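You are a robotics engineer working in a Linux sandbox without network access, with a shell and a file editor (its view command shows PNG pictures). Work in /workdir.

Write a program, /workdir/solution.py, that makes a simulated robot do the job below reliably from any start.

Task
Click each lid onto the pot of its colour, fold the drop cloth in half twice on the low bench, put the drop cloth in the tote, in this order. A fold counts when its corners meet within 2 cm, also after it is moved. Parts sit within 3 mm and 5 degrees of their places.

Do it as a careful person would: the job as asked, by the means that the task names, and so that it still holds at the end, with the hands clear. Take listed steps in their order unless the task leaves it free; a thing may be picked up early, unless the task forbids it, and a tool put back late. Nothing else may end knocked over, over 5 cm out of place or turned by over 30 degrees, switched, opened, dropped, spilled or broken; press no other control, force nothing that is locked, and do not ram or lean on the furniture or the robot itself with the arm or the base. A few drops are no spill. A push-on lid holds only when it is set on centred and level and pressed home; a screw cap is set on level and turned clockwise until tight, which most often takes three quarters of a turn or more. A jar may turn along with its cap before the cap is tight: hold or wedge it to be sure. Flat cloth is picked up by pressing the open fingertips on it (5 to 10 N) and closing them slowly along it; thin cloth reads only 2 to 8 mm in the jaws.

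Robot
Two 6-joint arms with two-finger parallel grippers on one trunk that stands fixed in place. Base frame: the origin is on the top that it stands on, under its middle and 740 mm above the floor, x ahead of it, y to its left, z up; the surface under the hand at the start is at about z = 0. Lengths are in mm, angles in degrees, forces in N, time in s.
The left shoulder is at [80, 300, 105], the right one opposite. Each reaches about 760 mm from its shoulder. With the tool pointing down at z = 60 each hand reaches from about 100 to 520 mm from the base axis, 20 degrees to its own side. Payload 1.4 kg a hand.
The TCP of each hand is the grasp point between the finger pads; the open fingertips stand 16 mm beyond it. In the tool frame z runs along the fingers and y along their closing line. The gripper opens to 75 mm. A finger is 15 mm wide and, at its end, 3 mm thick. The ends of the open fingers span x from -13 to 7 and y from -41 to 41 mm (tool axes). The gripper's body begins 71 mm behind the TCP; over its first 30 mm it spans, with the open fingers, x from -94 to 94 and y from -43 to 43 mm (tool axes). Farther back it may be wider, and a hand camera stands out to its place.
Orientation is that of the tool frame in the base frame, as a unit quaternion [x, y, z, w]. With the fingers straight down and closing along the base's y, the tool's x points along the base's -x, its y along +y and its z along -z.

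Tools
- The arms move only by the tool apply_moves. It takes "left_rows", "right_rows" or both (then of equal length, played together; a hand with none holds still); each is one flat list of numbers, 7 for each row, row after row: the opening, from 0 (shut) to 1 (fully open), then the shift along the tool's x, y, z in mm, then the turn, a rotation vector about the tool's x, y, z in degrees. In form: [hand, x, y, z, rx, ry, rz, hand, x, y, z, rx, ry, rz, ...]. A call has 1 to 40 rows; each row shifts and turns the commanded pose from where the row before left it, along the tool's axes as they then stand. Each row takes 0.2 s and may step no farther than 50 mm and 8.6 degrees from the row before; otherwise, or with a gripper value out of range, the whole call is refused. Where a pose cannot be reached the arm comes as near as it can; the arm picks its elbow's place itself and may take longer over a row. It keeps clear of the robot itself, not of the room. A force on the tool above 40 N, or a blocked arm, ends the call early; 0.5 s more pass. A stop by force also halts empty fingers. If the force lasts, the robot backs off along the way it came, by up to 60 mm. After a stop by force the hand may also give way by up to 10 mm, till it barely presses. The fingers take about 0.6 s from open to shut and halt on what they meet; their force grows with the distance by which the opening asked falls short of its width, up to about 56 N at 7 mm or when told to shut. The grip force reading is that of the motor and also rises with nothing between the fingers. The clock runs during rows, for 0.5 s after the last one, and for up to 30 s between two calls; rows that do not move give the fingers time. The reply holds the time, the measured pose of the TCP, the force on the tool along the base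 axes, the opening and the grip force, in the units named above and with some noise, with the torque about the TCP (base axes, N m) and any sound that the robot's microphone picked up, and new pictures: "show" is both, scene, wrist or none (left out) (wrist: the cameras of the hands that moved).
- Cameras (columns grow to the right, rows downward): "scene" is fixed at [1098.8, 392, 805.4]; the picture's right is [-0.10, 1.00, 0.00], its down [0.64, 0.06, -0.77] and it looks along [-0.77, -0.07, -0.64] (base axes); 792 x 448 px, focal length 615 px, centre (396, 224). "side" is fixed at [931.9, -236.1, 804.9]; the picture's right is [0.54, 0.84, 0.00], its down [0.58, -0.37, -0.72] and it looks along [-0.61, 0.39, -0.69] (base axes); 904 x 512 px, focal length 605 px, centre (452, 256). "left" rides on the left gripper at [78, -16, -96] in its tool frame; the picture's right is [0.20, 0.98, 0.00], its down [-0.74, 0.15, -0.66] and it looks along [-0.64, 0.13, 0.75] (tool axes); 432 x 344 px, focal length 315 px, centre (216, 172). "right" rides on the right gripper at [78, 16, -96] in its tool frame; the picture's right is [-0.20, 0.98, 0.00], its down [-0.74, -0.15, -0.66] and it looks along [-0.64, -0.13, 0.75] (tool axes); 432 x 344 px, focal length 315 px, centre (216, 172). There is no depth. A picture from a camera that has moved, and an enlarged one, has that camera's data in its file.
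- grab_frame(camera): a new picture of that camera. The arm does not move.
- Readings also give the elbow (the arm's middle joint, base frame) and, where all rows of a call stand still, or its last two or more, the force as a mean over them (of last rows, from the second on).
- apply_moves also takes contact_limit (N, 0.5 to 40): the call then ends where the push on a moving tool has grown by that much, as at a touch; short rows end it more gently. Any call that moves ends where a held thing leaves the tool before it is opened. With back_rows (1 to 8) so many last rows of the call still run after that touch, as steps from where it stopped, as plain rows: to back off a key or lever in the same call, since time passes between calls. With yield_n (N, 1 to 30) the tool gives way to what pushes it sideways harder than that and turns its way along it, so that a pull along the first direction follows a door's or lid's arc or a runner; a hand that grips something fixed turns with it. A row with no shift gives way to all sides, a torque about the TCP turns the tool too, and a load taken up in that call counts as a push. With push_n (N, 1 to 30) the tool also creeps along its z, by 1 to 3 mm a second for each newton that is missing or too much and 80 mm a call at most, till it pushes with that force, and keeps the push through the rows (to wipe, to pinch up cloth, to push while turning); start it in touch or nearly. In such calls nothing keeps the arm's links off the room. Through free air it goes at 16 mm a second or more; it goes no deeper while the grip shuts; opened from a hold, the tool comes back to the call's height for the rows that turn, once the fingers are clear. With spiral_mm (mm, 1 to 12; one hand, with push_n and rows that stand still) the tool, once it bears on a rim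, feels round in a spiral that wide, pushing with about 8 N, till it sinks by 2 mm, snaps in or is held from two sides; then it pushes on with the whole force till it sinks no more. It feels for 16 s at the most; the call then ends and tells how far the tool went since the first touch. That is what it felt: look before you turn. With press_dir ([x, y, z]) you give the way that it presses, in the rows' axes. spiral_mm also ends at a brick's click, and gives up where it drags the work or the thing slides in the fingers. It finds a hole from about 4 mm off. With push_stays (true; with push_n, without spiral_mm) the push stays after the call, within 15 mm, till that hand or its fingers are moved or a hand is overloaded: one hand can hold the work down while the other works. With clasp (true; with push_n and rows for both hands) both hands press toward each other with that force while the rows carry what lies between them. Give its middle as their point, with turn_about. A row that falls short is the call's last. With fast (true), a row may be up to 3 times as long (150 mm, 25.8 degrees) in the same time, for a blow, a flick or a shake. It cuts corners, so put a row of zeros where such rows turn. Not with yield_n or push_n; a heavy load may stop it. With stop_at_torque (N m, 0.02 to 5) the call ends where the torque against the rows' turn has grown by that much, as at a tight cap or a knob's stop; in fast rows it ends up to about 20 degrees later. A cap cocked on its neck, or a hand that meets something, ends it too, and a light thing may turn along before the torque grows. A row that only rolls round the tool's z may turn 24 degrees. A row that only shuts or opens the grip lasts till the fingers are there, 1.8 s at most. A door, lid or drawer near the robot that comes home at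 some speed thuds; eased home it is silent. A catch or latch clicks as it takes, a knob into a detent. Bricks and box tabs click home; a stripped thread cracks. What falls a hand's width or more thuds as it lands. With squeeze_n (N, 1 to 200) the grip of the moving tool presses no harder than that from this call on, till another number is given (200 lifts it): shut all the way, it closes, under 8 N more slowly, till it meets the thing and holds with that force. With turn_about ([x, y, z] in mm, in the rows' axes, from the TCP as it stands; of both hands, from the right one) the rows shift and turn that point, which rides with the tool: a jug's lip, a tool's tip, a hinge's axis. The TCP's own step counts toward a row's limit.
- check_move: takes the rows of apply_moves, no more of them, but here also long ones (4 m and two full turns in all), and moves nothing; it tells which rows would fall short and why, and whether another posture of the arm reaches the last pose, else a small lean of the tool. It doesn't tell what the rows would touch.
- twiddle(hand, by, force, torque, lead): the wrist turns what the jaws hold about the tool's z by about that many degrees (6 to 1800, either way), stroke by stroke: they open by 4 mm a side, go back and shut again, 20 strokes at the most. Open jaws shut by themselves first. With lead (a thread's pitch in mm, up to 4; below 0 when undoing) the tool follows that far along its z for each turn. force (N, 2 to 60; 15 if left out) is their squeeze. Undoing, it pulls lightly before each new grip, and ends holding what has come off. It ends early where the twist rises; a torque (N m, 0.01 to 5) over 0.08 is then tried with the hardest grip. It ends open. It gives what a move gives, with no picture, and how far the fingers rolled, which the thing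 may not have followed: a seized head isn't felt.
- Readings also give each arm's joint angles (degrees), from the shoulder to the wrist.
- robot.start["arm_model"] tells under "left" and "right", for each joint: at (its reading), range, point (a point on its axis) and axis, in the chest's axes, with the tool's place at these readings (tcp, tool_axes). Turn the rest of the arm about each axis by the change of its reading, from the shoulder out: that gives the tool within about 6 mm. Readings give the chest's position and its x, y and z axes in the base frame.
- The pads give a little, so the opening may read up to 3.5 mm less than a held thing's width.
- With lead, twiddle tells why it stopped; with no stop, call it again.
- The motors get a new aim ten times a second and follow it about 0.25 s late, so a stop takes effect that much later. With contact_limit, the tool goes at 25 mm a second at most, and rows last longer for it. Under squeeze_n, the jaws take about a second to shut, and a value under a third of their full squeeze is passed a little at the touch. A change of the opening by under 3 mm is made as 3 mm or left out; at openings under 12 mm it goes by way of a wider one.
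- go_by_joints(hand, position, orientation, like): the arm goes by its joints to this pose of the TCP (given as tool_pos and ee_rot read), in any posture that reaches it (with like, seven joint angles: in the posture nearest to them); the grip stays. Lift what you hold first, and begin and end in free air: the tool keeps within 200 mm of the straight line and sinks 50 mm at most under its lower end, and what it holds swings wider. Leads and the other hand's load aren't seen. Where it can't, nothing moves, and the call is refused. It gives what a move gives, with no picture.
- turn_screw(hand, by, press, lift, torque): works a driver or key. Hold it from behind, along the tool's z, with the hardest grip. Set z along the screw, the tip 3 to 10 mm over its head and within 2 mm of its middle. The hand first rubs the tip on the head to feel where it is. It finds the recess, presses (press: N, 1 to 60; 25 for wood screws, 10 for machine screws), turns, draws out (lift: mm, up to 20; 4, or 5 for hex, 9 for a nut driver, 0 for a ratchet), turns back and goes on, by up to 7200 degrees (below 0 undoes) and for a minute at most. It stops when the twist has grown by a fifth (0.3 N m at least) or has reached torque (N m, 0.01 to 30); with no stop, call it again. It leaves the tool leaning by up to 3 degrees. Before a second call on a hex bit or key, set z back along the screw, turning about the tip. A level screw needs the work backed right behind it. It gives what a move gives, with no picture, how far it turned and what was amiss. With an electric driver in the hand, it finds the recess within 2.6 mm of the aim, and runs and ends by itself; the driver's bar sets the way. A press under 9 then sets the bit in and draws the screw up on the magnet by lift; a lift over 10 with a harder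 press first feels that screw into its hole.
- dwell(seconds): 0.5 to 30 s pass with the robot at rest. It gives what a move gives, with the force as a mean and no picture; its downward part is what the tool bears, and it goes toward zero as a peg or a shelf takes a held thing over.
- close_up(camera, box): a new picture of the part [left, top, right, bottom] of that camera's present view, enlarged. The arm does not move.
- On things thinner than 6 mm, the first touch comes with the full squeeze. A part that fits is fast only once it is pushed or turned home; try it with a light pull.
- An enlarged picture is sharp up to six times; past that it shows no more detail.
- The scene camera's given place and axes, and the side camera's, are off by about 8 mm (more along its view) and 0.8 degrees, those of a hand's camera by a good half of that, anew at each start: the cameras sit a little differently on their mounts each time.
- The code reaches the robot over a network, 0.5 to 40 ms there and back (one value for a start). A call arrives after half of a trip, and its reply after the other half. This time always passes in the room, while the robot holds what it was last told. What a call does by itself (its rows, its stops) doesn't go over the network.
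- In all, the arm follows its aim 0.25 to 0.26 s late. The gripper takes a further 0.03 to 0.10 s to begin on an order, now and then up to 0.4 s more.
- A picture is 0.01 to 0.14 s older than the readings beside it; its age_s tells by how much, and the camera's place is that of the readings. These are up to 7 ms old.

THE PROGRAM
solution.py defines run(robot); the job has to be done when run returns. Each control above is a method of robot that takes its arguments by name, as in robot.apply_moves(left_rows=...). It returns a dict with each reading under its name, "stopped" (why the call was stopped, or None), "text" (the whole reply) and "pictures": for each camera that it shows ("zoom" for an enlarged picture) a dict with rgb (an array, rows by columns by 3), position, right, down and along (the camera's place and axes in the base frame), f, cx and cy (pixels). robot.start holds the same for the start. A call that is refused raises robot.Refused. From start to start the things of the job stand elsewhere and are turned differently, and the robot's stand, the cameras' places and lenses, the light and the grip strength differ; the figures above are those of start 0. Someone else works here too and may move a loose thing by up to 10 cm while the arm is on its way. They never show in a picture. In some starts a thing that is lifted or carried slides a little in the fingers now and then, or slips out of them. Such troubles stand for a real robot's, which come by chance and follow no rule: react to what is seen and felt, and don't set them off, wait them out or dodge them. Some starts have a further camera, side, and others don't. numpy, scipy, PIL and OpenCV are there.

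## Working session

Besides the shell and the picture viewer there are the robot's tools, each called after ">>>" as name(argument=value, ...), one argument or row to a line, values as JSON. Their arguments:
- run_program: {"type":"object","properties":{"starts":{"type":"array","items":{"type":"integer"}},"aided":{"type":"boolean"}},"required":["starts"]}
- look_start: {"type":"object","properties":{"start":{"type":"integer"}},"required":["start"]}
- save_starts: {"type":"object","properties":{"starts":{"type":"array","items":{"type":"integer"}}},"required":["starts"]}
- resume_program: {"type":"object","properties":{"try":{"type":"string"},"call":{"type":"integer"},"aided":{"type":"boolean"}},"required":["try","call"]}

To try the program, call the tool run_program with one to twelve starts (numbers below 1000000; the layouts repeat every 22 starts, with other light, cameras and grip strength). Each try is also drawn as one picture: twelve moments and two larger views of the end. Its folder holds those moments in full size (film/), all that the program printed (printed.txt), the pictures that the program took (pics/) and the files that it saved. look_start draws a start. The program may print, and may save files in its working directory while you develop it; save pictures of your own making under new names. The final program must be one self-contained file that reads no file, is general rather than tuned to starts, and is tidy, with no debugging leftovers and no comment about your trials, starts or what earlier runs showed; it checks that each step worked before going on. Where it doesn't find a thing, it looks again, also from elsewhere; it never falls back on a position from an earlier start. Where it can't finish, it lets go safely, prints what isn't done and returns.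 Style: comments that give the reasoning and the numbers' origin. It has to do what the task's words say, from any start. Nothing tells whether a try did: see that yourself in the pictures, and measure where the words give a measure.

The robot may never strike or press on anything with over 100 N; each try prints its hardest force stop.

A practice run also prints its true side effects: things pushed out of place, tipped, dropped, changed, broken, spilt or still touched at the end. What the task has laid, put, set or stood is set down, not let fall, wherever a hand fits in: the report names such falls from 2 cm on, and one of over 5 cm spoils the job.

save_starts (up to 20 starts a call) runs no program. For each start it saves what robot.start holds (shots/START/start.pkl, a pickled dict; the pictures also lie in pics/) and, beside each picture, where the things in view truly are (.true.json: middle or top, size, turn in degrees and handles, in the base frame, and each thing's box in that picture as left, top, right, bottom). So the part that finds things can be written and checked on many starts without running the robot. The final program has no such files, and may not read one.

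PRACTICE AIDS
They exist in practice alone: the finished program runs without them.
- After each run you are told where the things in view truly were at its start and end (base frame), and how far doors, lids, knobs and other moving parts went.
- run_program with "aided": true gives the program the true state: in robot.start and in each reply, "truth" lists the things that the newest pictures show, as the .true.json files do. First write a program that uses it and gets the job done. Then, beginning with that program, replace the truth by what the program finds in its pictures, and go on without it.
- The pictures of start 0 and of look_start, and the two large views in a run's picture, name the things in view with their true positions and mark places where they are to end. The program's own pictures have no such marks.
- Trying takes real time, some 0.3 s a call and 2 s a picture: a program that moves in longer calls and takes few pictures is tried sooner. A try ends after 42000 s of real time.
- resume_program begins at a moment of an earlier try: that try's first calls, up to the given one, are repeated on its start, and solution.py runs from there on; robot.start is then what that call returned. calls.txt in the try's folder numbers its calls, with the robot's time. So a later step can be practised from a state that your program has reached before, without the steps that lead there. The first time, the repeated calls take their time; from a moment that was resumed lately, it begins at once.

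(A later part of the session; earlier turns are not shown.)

```bash
cd /workdir; ls -lt --time-style=+%d-%H:%M exp | awk '{print $6,$7}' | tr '\n' ' '; for f in crease cross flip sweep turn way; do echo; echo "=== $f"; awk '/^def (main|variant)/{p=1} p' exp/lab_$f.py | cut -c1-220 | head -14; done; ls -ld --time-style=+%d-%H:%M runs/0[3-7]* | awk '{print $6,$7}' | sed 's/runs\///; s/_start.*//' | uniq -f1 | tr '\n' ' '
```

```text
  02-22:53 _x.py 02-22:53 n2.py 02-22:53 lab_nip.py 02-22:12 n1.py 02-22:12 util.py 02-07:05 lab_crease.py 02-01:00 lab_way.py 02-00:45 lab_twist.py 01-23:11 lab_drag.py 01-22:44 lab_turn.py 01-22:29 f3.py 01-21:59 f2.py 01-20:34 f1.py 01-20:14 lab_stow.py 01-20:14 cross.py 01-20:04 lab_cross.py 01-19:47 lab_flip.py 01-18:59 lab_sweep.py 01-17:15 lab_pinch.py 01-02:13 c1.py 01-02:11 c0.py 01-02:06 e4.py 01-01:56 sol020.py 01-01:43 e3.py 01-01:31 e2.py 01-01:07 e1.py 
=== crease

=== cross
def main(robot):
    m=load(robot,'049_start4',Folder,'once');m.take(robot.start)
    lower=m.lower;far,near=m.far,m.near;arm=near
    m.among(m.drapes(50),lambda:m.park(lower[far].place[None],[far]))
    for ks,c0,*p in [((0,3),lower[near],32,8,4,0,8),((1,2),lower[far],45,8,4,0,8),((0,3),lower[near],32,8,8,14,8),((0,3),lower[near],45,8,4,20,10),((1,2),lower[far],32,8,8,14,8)]:
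        try:
            keep(m,m.hand_shot(arm),'x') if 0 else None
            see(m,'next');t=truth_corners(m)[list(ks)];c=Corner(t[0],c0.inward);R=turn(2,c.inward);out=[(t-c.place)@R]
            def rec(tag):
                keep(m,m.hand_shot(arm),'%s %s'%(p,tag));out.append((truth_corners(m)[list(ks)]-arm.tip)@R)
            cross(m,arm,c,*p);rec('shut');o=arm.opening;start=arm.tip
            if o>0.4:
                m.carry({arm:[start+15*along(c.inward)+50*UP]});rec('up')
                m.carry({arm:[at_height(start,20),at_height(start,7)]},speed=60,rest=1)

=== flip
def main(robot):
    m=load(robot,'049_start4',Folder,'once');m.take(robot.start)
    lower=m.lower;far,near=m.far,m.near
    frame=m.frame_of({arm:c.place for arm,c in lower.items()})
    L=norm(lower[far].place-lower[near].place)
    m.among(m.drapes(50),lambda:m.park(frame(0)[None],[far]))
    side=m.side_of(frame);x=side(0,190)-side(0)
    pair=Corner(V(222,78,1),m.inward(near,side))
    scoop(m,near,pair,INSET,tool_axes(pair.inward,38*DEG))
    bend=m.take_stack(far,Corner(side(0),m.inward(far,side)),INSET-2,fence=x)
    c=along(side.yaw);start={a:at_height(a.tip,0) for a in m.arms}
    def go(stops,short=0,**k): m.carry({a:[start[a]+(s-short*(a is far))*c+z*UP for s,z in stops] for a in (far,near)},**k)
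    go([(0,50),(-30,175)],speed=100,wishes={near:tool_axes(50*DEG,10*DEG)});see(m,'dragged')
    t=truth_corners(m);target=t[t[:,2].argsort()[0]]

=== sweep
def main(robot):
    m=load(robot,'052_start4',Folder,'twice');m.take(robot.start);side=m.side
    for p,inward in ((side(212,10),side.yaw+135*DEG),(side(215,243),side.yaw-135*DEG)):
        s=snap(m,p,heading(p-m.near.base),'look')
        c=m.chart(s,p,90,.75).stack(Corner(p,inward),30) or Corner(p,inward)
        sweep(m,c,Z)
        snap(m,p,heading(p-m.near.base),'after')
    m.among(m.drapes(50),lambda:m.park(np.array([side(215,0),side(215,220),side(50,0),side(50,220)])))
    see(m,'swept');note([side.measure(p) for p in truth_corners(m)])

=== turn

=== way
def variant(robot,way,speed=90,whole=False):
    m=load(robot,'062_start4',Stower,'twice');m.take(robot.start);a=m.left
    globals()['WAY_BY_FOLD_END']=way
    m.among(m.drapes(50),lambda:m.park(m.lower[m.far].place[None],[m.right]))
    corner,pinch,stops=m.plan_stow(m.lower);corner=m.take_stack(a,corner,pinch,layered=True,spread=20)
    P=m.plan_drag(a,stops,corner.inward);ax=m.tote.axes
    def rep():
        m.robot.grab_frame(camera='scene');c=(truth_corners(m)-m.tote.place)@ax;note(spread(m),'V',c[0],'others',(c[[3,1,2]]-c[0]).round().tolist())
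    rep()
    for k in range(1,len(P)):
        m.follow({a:through(P if whole else P[k-1:k+1],12)},speed,rest=1);rep()
        if whole: break
    finish(m,a)
02-21:09 030 02-21:09 031 02-21:09 032 02-21:09 033 02-21:09 034 02-21:09 035 02-21:09 036 02-21:09 037 02-21:10 038 02-21:10 039 02-21:10 040 02-21:10 041 02-21:10 042 02-21:10 043 02-21:11 044 02-21:11 045 02-21:11 046 02-21:11 047 02-21:11 048 02-21:11 049 02-21:11 050 02-21:11 051 02-21:11 052 02-21:11 053 02-21:11 054 02-21:11 055 02-21:11 056 02-21:11 057 02-21:11 058 02-21:11 059 02-21:11 060 02-21:11 061 02-21:11 062 02-21:11 063 02-21:11 064 02-21:11 065 02-21:11 066 02-21:11 067 02-21:11 068 02-21:11 069 02-21:11 070 02-21:11 071 02-21:11 072 02-21:11 073 02-21:11 074 02-21:11 075 02-21:11 076 02-21:11 077 02-21:11 078 02-21:12 079 
```

```bash
cd /workdir; tail -n 22 exp/lab_crease.py | cut -c1-240; for r in 080 081 082 083; do echo "=== $r"; ls -d runs/${r}_*; awk '/^def main/{p=1} p' $(ls -d runs/${r}_* | head -1)/solution.py | cut -c1-240 | head; cat runs/${r}_*/notes.txt | grep -E 'MAX' | sed -E 's/^[0-9]+: //; s/ tip.*//; s/MAX //; s/ xy /\//' | tr '\n' ' ' | cut -c1-200; done
```

```text
    frame,width=m.frame_of(m.lower)
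    M=Corner(frame(0,width/2),frame.yaw);C=Corner(frame(246,width/2),frame.yaw+np.pi)
    note('M',M,'C',C,width)
    m.among(m.drapes(50),lambda:m.park(M.place[None],[far]))
    M=take_edge(m,near,M,pm,spread=10,both_ways=True,fence=C.place-M.place)
    see(m,'M')
    C=take_edge(m,far,C,pc,spread=20,both_ways=True)
    see(m,'C')
    # frame for laying: ahead is toward the far side
    w=-frame.side*along(frame.yaw+np.pi/2)
    t={near:at_height(near.tip,0),far:at_height(far.tip,0)}
    def go(*stops,**o): m.carry({a:[t[a]+x*w+z*UP for x,z in stops] for a in t},**o)
    go((0,60),speed=80);see(m,'lift')
    for a in m.arms: keep(m,m.hand_shot(a),'lift')
    go((0,hang),(way[0][0],hang+35),speed=100,rest=3);see(m,'hang')
    go((way[0][0]+3,hang+way[0][1]),(way[1][0],hang+way[1][1]),speed=110);see(m,'drag')
    go((way[2][0],50),(way[2][0]+15,18),speed=90,rest=1);see(m,'down')
    m.lift_off(m.arms);see(m,'free');note('LAB',spread(m))
    m.carry({a:[at_height(a.tip,110)] for a in m.arms})
    m.among(m.drapes(50),lambda:m.park(square_round(M.place,200,100,0)))
    see(m,'parked');note('LAB',spread(m))
    return m
=== 080
runs/080_start16
runs/080_start4
runs/080_start8
def main(robot):
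    m = Stower(robot)
    m.survey()
    save(m, 'lids')
    print(put_cloth_away(m))
=== 081
runs/081_start4
def main(robot):
    lab(robot,Pinch(16,64,16,0),Pinch(11.5,41,24,np.pi/2,4*DEG))
=== 082
runs/082_start4
def main(robot):
    lab(robot,Pinch(11.5,41,24,np.pi/2,4*DEG),Pinch(11.5,41,24,np.pi/2,4*DEG))
=== 083
runs/083_start4
def main(robot):
    m=load(robot,'061_start4',Stower,'once');m.take(robot.start)
    m.pat(m.lower);see(m,'patted')
    for a in m.arms: keep(m,m.hand_shot(a),'patted')
    m.carry({a:[at_height(a.tip,110)] for a in m.arms})
    m.fold_again(m.lower)
```

```bash
cd /workdir; for r in 073 074 075; do echo "=== $r"; awk '/^def main/{p=1} p' runs/${r}_start4/solution.py | cut -c1-260; grep -E 'press|## ' runs/${r}_start4/notes.txt | cut -c1-150; done; cd dev; python3 -c "
from lay import *
for n in range(22): print(n, LAY[n])"
```

```text
=== 073
def main(robot):
    m,frame,width,T=setup(robot)
    lower=m.draw_in(m.lower);see(m,'slid');note(spread(m))
    note(m.stow(lower));note(spread(m))
9: ## slid t=1150 [[238, 273, 3], [230, 281, 11], [239, 265, 15], [239, 276, 1]] sides [13 18 17  3] []
17: pressed [-3.8  0.8 -2.6] [0.4, 0.1, 5.8] level -0.07
23: ## scooped t=1166 [[242, 273, 4], [245, 277, 11], [249, 262, 15], [243, 276, 1]] sides [ 8 16 20  4] [('l', 2, 180, 2.4, 'r')]
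26: ## stow 1 t=1168 [[221, 276, 4], [223, 281, 11], [231, 267, 15], [222, 279, 1]] sides [ 8 16 20  4] [('l', 2, 190, 2.4, 'r')]
29: ## stow 2 t=1172 [[241, 345, 3], [238, 349, 10], [253, 349, 15], [239, 344, 1]] sides [ 8 15 20  3] [('l', 2, 189, 2.4, 'r')]
32: ## stow 3 t=1175 [[255, 429, 19], [251, 423, 30], [260, 418, 34], [263, 432, 4]] sides [13 11 33 17] [('l', 3, 195, 2.4, 'r')]
35: ## stow 4 t=1177 [[271, 500, 5], [268, 505, 8], [276, 495, 18], [282, 482, 5]] sides [ 6 16 19 21] [('l', 1, 205, 2.4, 'r')]
38: ## stow 5 t=1180 [[290, 634, 5], [290, 640, 8], [290, 626, 16], [288, 613, 5]] sides [ 6 16 17 21] [('l', 1, 207, 2.4, 'r')]
49: ## stowed t=1192 [[290, 634, 5], [290, 640, 7], [290, 626, 16], [288, 613, 5]] sides [ 6 16 17 21] []
=== 074
def main(robot):
    m,frame,width,T=setup(robot);a=m.left
    mid=frame(-85,120);C=frame(-170);pull=heading(T(0,0,0)-T(-60,-333,0))
    angle=wrap(pull-heading(C-mid));note('angle',angle/DEG)
    twist(m,a,mid,T(-60,-333,0),angle+8*DEG)
    c=Corner(T(-60,-333,0)+145*along(pull),pull+np.pi+10*DEG)
    m.among(m.drapes(50),lambda:m.park(c.place[None],[a]));see(m,'twisted')
    cstow(m,c,WAY_BY_CENTRE,T)
4: press [371.6 155.5   0.9] [-0.7, -1.1, 8.4]
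5: press [397.  204.5   0.5] [-3.2, 0.0, 2.7]
7: ## tw t=1150 [[252, 174, 3], [242, 167, 9], [260, 172, 15], [249, 176, 1]] sides [13 19 18  4] []
8: press [429.5 263.    1.7] [3.1, -0.4, 4.9]
10: ## tw t=1156 [[323, 118, 3], [321, 107, 8], [336, 123, 14], [319, 118, 1]] sides [12 22 21  4] []
14: ## twisted t=1160 [[323, 118, 3], [321, 107, 8], [336, 122, 15], [319, 118, 1]] sides [12 22 22  4] []
=== 075
def main(robot):
    m,frame,width,T=setup(robot);a=m.left
    mid=frame(-85,120);C=frame(-170);pull=heading(T(0,0,0)-T(-60,-333,0))
    angle=wrap(pull-heading(C-mid));note('angle',angle/DEG)
    twist(m,a,mid,T(-70,-320,0),angle+18*DEG,-14)
    m.among(m.drapes(50),lambda:m.park(mid[None],[a]));see(m,'twisted')
    t=[t for t in m.robot.truth if t['name']=='drop cloth'][0];mid=at_height(np.array(t['centre']),0);v=truth_corners(m).mean(0)
    c=Corner(2*mid-v,heading(v-mid)+10*DEG)
    cstow(m,c,WAY_BY_CENTRE,T)
4: press [371.7 156.    0.3] [-0.8, -2.1, 14.3]
5: press [391.7 207.   -0.5] [-2.7, -1.0, 7.0]
7: ## tw t=1151 [[251, 173, 3], [242, 167, 9], [259, 171, 15], [249, 175, 1]] sides [12 18 17  3] []
8: press [426.9 270.3   2.7] [3.4, -0.5, 8.5]
10: ## tw t=1156 [[289, 141, 3], [285, 130, 9], [299, 142, 15], [286, 141, 1]] sides [13 19 19  3] []
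14: ## twisted t=1161 [[289, 139, 3], [285, 128, 10], [298, 140, 15], [286, 139, 1]] sides [13 18 18  3] []
20: pressed [-4.  -1.  -4.7] [-0.3, -0.6, 5.8] level 1.26
26: ## scooped t=1177 [[292, 141, 3], [288, 130, 12], [301, 143, 15], [289, 141, 1]] sides [14 18 18  3] [('l', 2, 227, 4.1, 'r')]
29: ## stow 1 t=1180 [[372, 220, 3], [376, 212, 18], [377, 227, 16], [369, 218, 1]] sides [17 15 19  4] [('l', 2, 236, 3.7, 'r')]
32: ## stow 2 t=1182 [[398, 339, 3], [404, 329, 5], [404, 344, 11], [395, 336, 1]] sides [11 16 15  4] [('l', 2, 242, 3.7, 'r')]
35: ## stow 3 t=1185 [[344, 436, 63], [346, 427, 68], [354, 435, 78], [344, 436, 52]] sides [10 15 27 11] [('l', 2, 228, 3.7, 'r')]
38: ## stow 4 t=1188 [[340, 513, 6], [340, 501, 10], [354, 502, 17], [341, 509, 5]] sides [12 15 19  4] [('l', 2, 251, 3.7, 'r')]
41: ## stow 5 t=1190 [[339, 515, 6], [339, 503, 10], [352, 503, 17], [340, 511, 5]] sides [12 14 18  4] [('l', 0, 246, 3.7, 'r')]
47: ## end t=1195 [[339, 515, 6], [339, 503, 10], [352, 504, 17], [340, 511, 5]] sides [12 14 18  4] []
0 ([365.0, -35.0, 9.0], [348.0, 734.0, 4.0], 92.0)
1 ([465.0, -485.0, 9.0], [486.0, 257.0, 4.0], 76.0)
2 ([465.0, -485.0, 9.0], [467.0, 241.0, 4.0], 88.0)
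3 ([365.0, -135.0, 9.0], [373.0, 594.0, 4.0], 106.0)
4 ([415.0, -135.0, 9.0], [398.0, 597.0, 4.0], 105.0)
5 ([465.0, -485.0, 9.0], [507.0, 243.0, 4.0], 88.0)
6 ([465.0, -485.0, 9.0], [498.0, 195.0, 4.0], 97.0)
7 ([365.0, -85.0, 9.0], [346.0, 700.0, 4.0], 80.0)
8 ([465.0, -485.0, 9.0], [492.0, 191.0, 4.0], 97.0)
9 ([365.0, -35.0, 9.0], [365.0, 694.0, 4.0], 95.0)
10 ([465.0, -485.0, 9.0], [480.0, 238.0, 4.0], 87.0)
11 ([415.0, -135.0, 9.0], [390.0, 640.0, 4.0], 82.0)
12 ([415.0, -135.0, 9.0], [399.0, 645.0, 4.0], 72.0)
13 ([415.0, -85.0, 9.0], [460.0, 671.0, 4.0], 97.0)
14 ([465.0, -485.0, 9.0], [470.0, 280.0, 4.0], 91.0)
15 ([365.0, -35.0, 9.0], [416.0, 680.0, 4.0], 79.0)
16 ([415.0, -185.0, 9.0], [407.0, 605.0, 4.0], 104.0)
17 ([365.0, -85.0, 9.0], [380.0, 607.0, 4.0], 80.0)
18 ([365.0, -85.0, 9.0], [326.0, 707.0, 4.0], 87.0)
19 ([365.0, -185.0, 9.0], [400.0, 551.0, 4.0], 109.0)
20 ([465.0, -485.0, 9.0], [460.0, 272.0, 4.0], 88.0)
21 ([365.0, -35.0, 9.0], [347.0, 678.0, 4.0], 86.0)
```

```bash
cd /workdir; for r in 063 065 066 067 068; do echo "=== $r"; awk '/^def main/{p=1} p' runs/${r}_start4/solution.py | cut -c1-260; grep -E 'shut|pressed|## ' runs/${r}_start4/notes.txt | sed -E "s/sides \[[^]]*\]//; s/, /,/g" | cut -c1-140 | head -9; done; cat exp/lab_stow.py | cut -c1-220 | head -30
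```

```text
=== 063
def main(robot):
    m=load(robot,'062_start4',Stower,'twice');m.take(robot.start)
    m.stow(m.lower,170)
7: pressed [-1.9 -0.  -2.3] [0.6,-1.3,8.0] level -1.34
9: shut [-7.  -0.9 -1.9] 4.40 58.70
12: ## scooped t=1153 [[304,283,16],[296,293,26],[310,268,30],[301,292,1]]  [('l',3,15,4.4,'r')]
15: ## stow 1 t=1155 [[298,304,40],[290,312,51],[304,287,52],[311,313,1]]  [('l',0,16,4.4,'r')]
18: ## stow 2 t=1159 [[501,485,108],[495,492,120],[501,464,116],[453,487,6]]  [('l',0,20,4.1,'r')]
21: ## stow 3 t=1161 [[452,580,108],[445,587,121],[457,560,116],[459,488,7]]  [('l',0,19,4.1,'r')]
24: ## stow 4 t=1164 [[368,647,77],[363,651,91],[378,628,83],[452,488,8]]  [('l',0,19,4.1,'r')]
27: ## stow 5 t=1166 [[268,651,34],[260,654,47],[285,638,44],[419,479,8]]  [('l',0,15,4.1,'r')]
35: ## stowed t=1174 [[262,668,15],[240,649,5],[264,642,48],[415,478,2]]  []
=== 065
def main(robot): lab(robot,(40,15,0),(34,9,0))
8: pressed [-3.1  1.2 -1. ] [-1.1,-0.1,8.0] level -0.91
10: shut [ 0.3  2.1 -0.6] 1.40 58.60
27: pressed [-5.2 -0.4 -4. ] [0.2,0.8,5.3] level -0.01
29: shut [-4.7 -0.6 -3.4] 0.00 21.40
=== 066
def main(robot):
    m,frame,width,T=setup(robot);a=m.left
    c=Corner(V(514,172,1),m.lower[m.right].inward+5*DEG);p=scoop(29)
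    tool,chart=m.approach(a,c,p,spread=20,both_ways=True);m.close_on(a,c,p,tool);keep(m,m.hand_shot(a),'shut');see(m,'shut');note(spread(m))
    drag(m,a,[V(535,250,20),V(480,370,40),T(-40,-140,88),T(-30,-20,80),T(20,60,55),T(115,75,20)])
    finish(m,a)
7: pressed [-1.2  2.9 -2.3] [-0.7,-0.6,7.6] level 1.00
9: shut [-5.8 12.6 -0.5] 2.40 58.50
12: ## shut t=1152 [[329,292,3],[328,298,13],[333,283,15],[330,295,1]]  [('l',2,184,2.4,'r')]
15: ## s0 t=1154 [[338,296,3],[339,307,4],[346,301,14],[338,299,1]]  [('l',2,195,2.4,'r')]
18: ## s1 t=1158 [[335,298,2],[314,323,1],[284,334,1],[337,299,1]]  [('l',3,161,2.4,'r')]
21: ## s2 t=1160 [[335,299,2],[276,352,1],[244,357,1],[337,300,1]]  [('l',1,177,2.4,'r')]
24: ## s3 t=1163 [[334,300,2],[346,459,1],[326,454,1],[336,300,1]]  [('l',1,142,2.4,'r')]
27: ## s4 t=1165 [[348,300,2],[468,468,42],[449,471,39],[352,294,7]]  [('l',2,198,2.4,'r')]
30: ## s5 t=1168 [[343,364,1],[488,502,38],[472,498,23],[345,358,6]]  [('l',1,201,2.4,'r')]
=== 067
def main(robot):
    m,frame,width,T=setup(robot);a=m.left
    wide(m,a,Corner(V(514,172,1),m.lower[m.right].inward+5*DEG),54,70)
    drag(m,a,[V(505,240,20),V(470,370,40),T(-40,-140,88),T(-30,-20,80),T(20,55,55),T(100,60,20)])
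    iron(m,a,0*UP,60)
8: pressed [-1.3  1.5 -5. ] [0.2,0.0,8.5] level 1.23
10: shut [-5.4 11.1 -3.6] 3.10 58.80
13: ## shut t=1153 [[324,290,3],[317,298,14],[324,283,15],[325,293,1]]  [('l',2,179,3.1,'r')]
16: ## s0 t=1155 [[330,293,3],[323,306,3],[335,296,12],[331,296,1]]  [('l',2,175,3.1,'r')]
19: ## s1 t=1158 [[329,295,2],[295,308,1],[306,306,8],[331,296,1]]  [('l',3,160,3.1,'r')]
22: ## s2 t=1161 [[331,299,2],[292,341,1],[303,341,8],[332,300,1]]  [('l',2,164,3.1,'r')]
25: ## s3 t=1163 [[346,360,2],[359,457,6],[362,442,2],[348,359,1]]  [('l',1,140,3.1,'r')]
28: ## s4 t=1165 [[343,367,1],[442,471,55],[431,469,58],[347,364,1]]  [('l',1,189,3.1,'r')]
31: ## s5 t=1168 [[331,390,1],[479,499,12],[466,502,5],[326,384,1]]  [('l',2,186,2.7,'r')]
=== 068
def main(robot):
    m,frame,width,T=setup(robot);a=m.left
    c=Corner(V(309,294,1),285*DEG)
    wide(m,a,c,55,72,-90)
    drag(m,a,[V(335,290,20),V(400,380,40),T(50,-140,88),T(45,-20,80),T(0,50,55),T(-70,45,20)])
    iron(m,a,-30*along(yaw_of(a.pose[1])-a.hold.yaw),60)
7: pressed [-3.3  2.9 -2. ] [0.3,-0.6,8.3] level 1.24
9: shut [-4.7  6.7 -1. ] 3.40 59.00
12: ## shut t=1151 [[316,265,2],[308,276,5],[318,252,4],[317,268,1]]  [('l',2,4,3.4,'r')]
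15: ## s0 t=1153 [[336,338,1],[330,318,5],[335,293,21],[330,316,1]]  [('l',2,4,3.4,'r')]
18: ## s1 t=1155 [[338,342,1],[401,404,16],[400,384,40],[329,319,1]]  [('l',2,4,3.4,'r')]
21: ## s2 t=1158 [[357,384,1],[490,498,64],[481,479,89],[337,356,1]]  [('l',2,3,3.4,'r')]
24: ## s3 t=1160 [[357,440,1],[449,614,57],[447,592,81],[333,418,1]]  [('l',2,2,3.4,'r')]
27: ## s4 t=1162 [[343,458,1],[381,673,30],[386,651,54],[330,439,1]]  [('l',2,1,3.4,'r')]
30: ## s5 t=1165 [[340,457,1],[299,652,5],[318,629,15],[327,441,1]]  [('l',2,1,3.4,'r')]
def main(robot):
    m=load(robot,'052_start4',Folder,'twice');m.take(robot.start);side=m.side;a=m.near
    corner=Corner(V(307,279,1),side.yaw-135*DEG)
    cross(m,a,corner,50,18,5,22,10);keep(m,m.hand_shot(a),'shut');see(m,'shut')
    u=along(15*DEG);v=along(105*DEG);T=lambda p,q,z:at_height(m.tote.place,z)+p*u+q*v
    y0=yaw_of(a.wish)/DEG;note('yaw',y0)
    def wish(y,l): return {a:tool_axes((y0+y)*DEG,l*DEG)}
    m.carry({a:[V(315,280,25)]},speed=50);keep(m,m.hand_shot(a),'up');see(m,'0')
    m.carry({a:[V(340,330,35),V(400,400,60)]},wish(-10,10),speed=70);see(m,'1')
    m.carry({a:[T(40,-150,85),T(55,-70,90)]},wish(-20,15),speed=70);see(m,'2')
    m.carry({a:[T(50,20,70),T(20,70,55)]},wish(5,20),speed=70);see(m,'3')
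    m.carry({a:[T(-40,85,35),T(-100,72,14)]},wish(30,15),speed=70,rest=1);see(m,'4')
    m.let_go([a])
    m.set_jaws({a:JAW})
    for p,d in ((m.tote.place*[1,1,0],380),(T(-110,80,0),220)):
        s=m.look_at(a,p,heading(p-a.base),m.drapes(70),d)
        if s: keep(m,s,'look')
    see(m,'end');save(m,'in')
```

```bash
cd /workdir/dev; cat kept.py ks.py hc.py; for r in 080 083 084 086 088; do python3 -c "
from kept import *
import collections,glob
for d in glob.glob('/workdir/runs/${r}_*'):
    n=d.split('/')[-1]
    try: print(n, dict(collections.Counter(s.tag for s in shots(n) if s.hand and s.tag)))
    except Exception as e: print(n,e)
"; done; sed -n '/^class Shot/,/^class Body/p' ../src/c_sight.py | head -120
```

```text
import sys,glob,pickle,numpy as np,cv2
sys.path.insert(0,'/workdir/dev')
import lib
from cam import sheet
np.set_printoptions(precision=1,suppress=True,linewidth=170)
def shots(pat):
    out=[]
    for f in sorted(glob.glob('/workdir/runs/'+pat+'*/kept.pkl')):
        h=open(f,'rb')
        while True:
            try: d=pickle.load(h)
            except EOFError: break
            s=lib.Shot.__new__(lib.Shot);s.__dict__.update(d);s.size=np.array(s.rgb.shape[1::-1])
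            s.hidden=np.unpackbits(d['hidden'])[:s.size.prod()].reshape(s.rgb.shape[:2]);s.name=f.split('/')[-2].replace('_start','/')+':%d'%s.call
            out.append(s)
    return out
def label(im,t): cv2.putText(im,t,(3,12),0,.42,(255,0,255),1);return im
"""ks.py RUN regex cols [width]: kept shots whose 'name tag H|F' matches; fixed ones cropped round the cloth"""
from kept import *
import re
cols=int(sys.argv[3]);W=int(sys.argv[4]) if len(sys.argv)>4 else 1700//cols
ims=[]
for s in shots(sys.argv[1]):
    t='%s %s %s'%(s.name,s.tag,'H' if s.hand else 'F')
    if not re.search(sys.argv[2],t): continue
    im=s.rgb
    if not s.hand and s.corners is not None:
        P=np.vstack([s.corners,[s.middle],2*np.array(s.middle)-s.corners]);u=s.pixel(P);c=(u.min(0)+u.max(0))/2;h=max(np.ptp(u[:,0])/2,np.ptp(u[:,1])/2/.8)+90/s.mm_per_pixel(P.mean(0));k=W/2/h
        im=cv2.warpAffine(im,np.array([[k,0,W/2-k*c[0]],[0,k,W*.4-k*c[1]]]),(W,int(W*.8)),flags=cv2.INTER_CUBIC)
    else: im=cv2.resize(im,(W,int(W*im.shape[0]/im.shape[1])),interpolation=cv2.INTER_AREA)[:int(W*.8)].copy()
    ims.append(label(im,t[4:-2]))
print(len(ims));sheet(ims,cols,'/workdir/view/a.png')
"""hc.py RUN regex corner(s): crops of the fixed shots round true corners"""
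from kept import *
import re
ims=[];W=int(sys.argv[4]) if len(sys.argv)>4 else 170
for s in shots(sys.argv[1]):
    t='%s %s %s'%(s.name,s.tag,'H' if s.hand else 'F')
    if not re.search(sys.argv[2],t) or s.corners is None: continue
    for j in map(int,sys.argv[3]):
        c=np.array(s.corners[j],float)
        if not s.sees(c[None])[0]: continue
        u=s.pixel(c);k=W/130*s.mm_per_pixel(c)
        im=cv2.warpAffine(s.rgb,np.array([[k,0,W/2-k*u[0]],[0,k,W/2-k*u[1]]]),(W,W),flags=cv2.INTER_CUBIC)
        cv2.circle(im,(W//2,W//2),2,(255,0,0),-1)
        ims.append(label(im,'%s c%d z%d'%(t[4:-2],j,c[2])))
print(len(ims));sheet(ims[:60],1700//W,'/workdir/view/a.png')
080_start16 {}
080_start8 {}
080_start4 {}
083_start4 {'patted': 3, 'folded': 2}
084_start10 {}
084_start14 {}
084_start7 {}
084_start1 {}
084_start13 {}
084_start19 {}
084_start6 {}
084_start12 {}
084_start0 {}
084_start3 {}
086_start19 {'pressed': 3, 'shut': 3, 'pinned': 2, 'opened': 2, 'patted': 2}
088_start19 {'shut': 4, 'placed': 2, 'rel': 2, 'folded': 2, 'patted': 1, 'pressed': 1, 'drawn': 1, 'after': 1, 'end': 1}
class Shot(View):
    """A view that knows where the arms hide things."""

    def __init__(self, picture):
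        super().__init__(picture)
        self.hidden = np.zeros(self.rgb.shape[:2], np.uint8)

    @cached_property
    def scores(self):
        return colour_scores(self.rgb)

    @cached_property
    def tints(self):
        return {colour: tint + 0.04 * self.scores[colour]
                for colour, tint in colour_tints(self.rgb).items()}

    def hide(self, centres, radii, parts):
        depth = (centres - self.place) @ self.axes[2]
        rim = RING[::4] @ self.axes
        for part in parts:
            part = part[depth[part] > 15]
            if len(part):
                pixels = self.pixel(centres[part, None] + radii[part, None, None] * rim)
                pixels = np.clip(pixels, -9000, 9000).reshape(-1, 2).astype(np.int32)
                cv2.fillConvexPoly(self.hidden, cv2.convexHull(pixels), 1)

    def sees(self, points):
        return self.shows(points) & (self.sample(self.hidden, points) == 0)


class FixedShot(Shot):
    def __init__(self, picture, errors, arms):
        super().__init__(picture)
        self.errors = errors
        self.update()
        for arm in arms:
            centres, radii = arm.bulk(arm.q)
            self.hide(centres, radii + 12, ARM_PARTS)

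    def update(self):
        (place, axes), error = self.told, self.errors.value
        self.place = place + error[:3] @ axes
        self.axes = axes @ from_rotvec(error[3:] @ axes).T
        self.twists = {self.errors: np.hstack([shifts(axes), turns(axes, self.place)])}


class HandShot(Shot):
    # What the joints are off in one picture, beyond the arm's error model.
    PLAY = np.array([0.15, 0.06, 0.06, 0.08, 0.08, 0.08]) * DEG

    def __init__(self, picture, arm, other):
        super().__init__(picture)
        self.arm, self.reading, self.slack = arm, arm.reading.copy(), arm.slack
        self.opening = arm.opening
        self.play = Unknown(self.PLAY)
        place, tool = arm.forward(arm.reading)
        self.mount = (self.told[0] + arm.drift - place) @ tool, self.told[1] @ tool
        self.update()
        centres, radii = arm.bulk(arm.q, arm.opening)
        self.hide(centres, radii + arm.blur, ARM_PARTS[-2:])
        centres, radii = other.bulk(other.q)
        self.hide(centres, radii + 12, ARM_PARTS)

    def update(self):
        errors = self.arm.errors
        self.q = self.arm.true_angles(self.reading) - [self.slack, 0, 0, 0, 0, 0] + self.play.value
        points, axes, self.tool = self.arm.chain(self.q)
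        self.tcp = points[6]
        self.place = self.tcp + self.tool @ (self.mount[0] + errors.value[12:15])
        self.axes = self.mount[1] @ (self.tool @ from_rotvec(errors.value[15:18])).T
        joints = turns(axes, points[:6])
        self.twists = {self.play: joints, errors: np.hstack(
            [joints - shifts(self.arm.lever.T), joints * (self.reading - USUAL_POSTURE),
             shifts(self.tool.T), turns(self.tool.T, self.place), shifts(np.eye(3))])}


class Body:
```

```bash
cd /workdir/dev; cat > stk.py <<'E'
from kept import *
from lib import *
import pickle
out=[]
for r in ('080','083','084','086','088','073'):
    for s in shots(r):
        if not s.hand or s.corners is None: continue
        c=np.array(s.corners,float);done=set()
        for j in range(4):
            ks=[k for k in range(4) if norm(c[k]-c[j])<45]
            if j in done or len(ks)<2 or c[ks,2].max()>22: continue
            done|=set(ks);p=c[ks].mean(0)
            if not s.sees(p+25*RING[::6]).mean()>0.7 or norm(s.place-p)>330: continue
            s.corners=c;out.append((s,ks))
print(len(out),[ (s.name,s.tag,len(k)) for s,k in out])
pickle.dump([({k:v for k,v in s.__dict__.items()},ks) for s,ks in out],open('stk.pkl','wb'))
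E
python3 stk.py | cut -c1-2500
cat > stv.py <<'E'
from kept import *
from lib import *
import pickle
def items():
    for d,ks in pickle.load(open('stk.pkl','rb')):
        s=Shot.__new__(Shot);s.__dict__.update(d);yield s,ks
def draw(s,ks,z=None,W=210,half=60):
    c=s.corners[ks];p=at_height(c.mean(0),0);z=z or 1.0
    ch=Chart(s,p,half,lambda q:np.full(q.shape[:-1],99.),2*half/W,z)
    L=ch.light;v=L-cv2.GaussianBlur(L,(0,0),12)
    im=np.dstack([np.clip(128+v*900,0,255)]*3).astype(np.uint8);im[...,0]=np.where(ch.cloth>.5,im[...,0],np.clip(im[...,0].astype(int)+40,0,255));im[~ch.seen]//=3
    im=np.ascontiguousarray(im[:W,:W])
    def px(q):
        q=s.on_level(s.pixel(q),z);i=(q-ch.places[0,0])/ch.step;return int(round(i[1])),int(round(i[0]))
    for k in ks: cv2.circle(im,px(s.corners[k]),2,(0,255,0),-1);cv2.putText(im,'%d'%s.corners[k][2],px(s.corners[k]),0,.35,(0,0,255),1)
    return label(im,s.name+' '+s.tag),px
if __name__=='__main__':
    it=list(items())[int(sys.argv[1]):int(sys.argv[2])]
    sheet([draw(s,ks)[0] for s,ks in it],8,'/workdir/view/a.png')
E
python3 stv.py -40 999
```

```text
33 [('083/4:12', 'patted', 2), ('083/4:13', 'patted', 2), ('083/4:18', '', 2), ('083/4:48', '', 2), ('083/4:53', '', 2), ('083/4:67', 'folded', 4), ('083/4:80', 'patted', 4), ('084/10:90', '', 2), ('086/19:66', '', 2), ('086/19:67', '', 2), ('086/19:72', 'pinned', 2), ('086/19:78', 'pinned', 2), ('086/19:103', 'patted', 2), ('086/19:104', 'patted', 2), ('086/19:109', '', 2), ('086/19:114', 'pressed', 2), ('086/19:117', 'shut', 2), ('088/19:70', '', 2), ('088/19:74', 'placed', 2), ('088/19:78', 'placed', 2), ('088/19:85', 'rel', 2), ('088/19:86', 'rel', 2), ('088/19:108', '', 2), ('088/19:115', 'shut', 2), ('088/19:136', '', 2), ('088/19:141', '', 2), ('088/19:146', '', 2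), ('088/19:160', 'folded', 4), ('088/19:173', 'patted', 4), ('088/19:178', '', 4), ('088/19:182', 'pressed', 4), ('088/19:187', 'after', 4), ('088/19:197', 'end', 4)]
```

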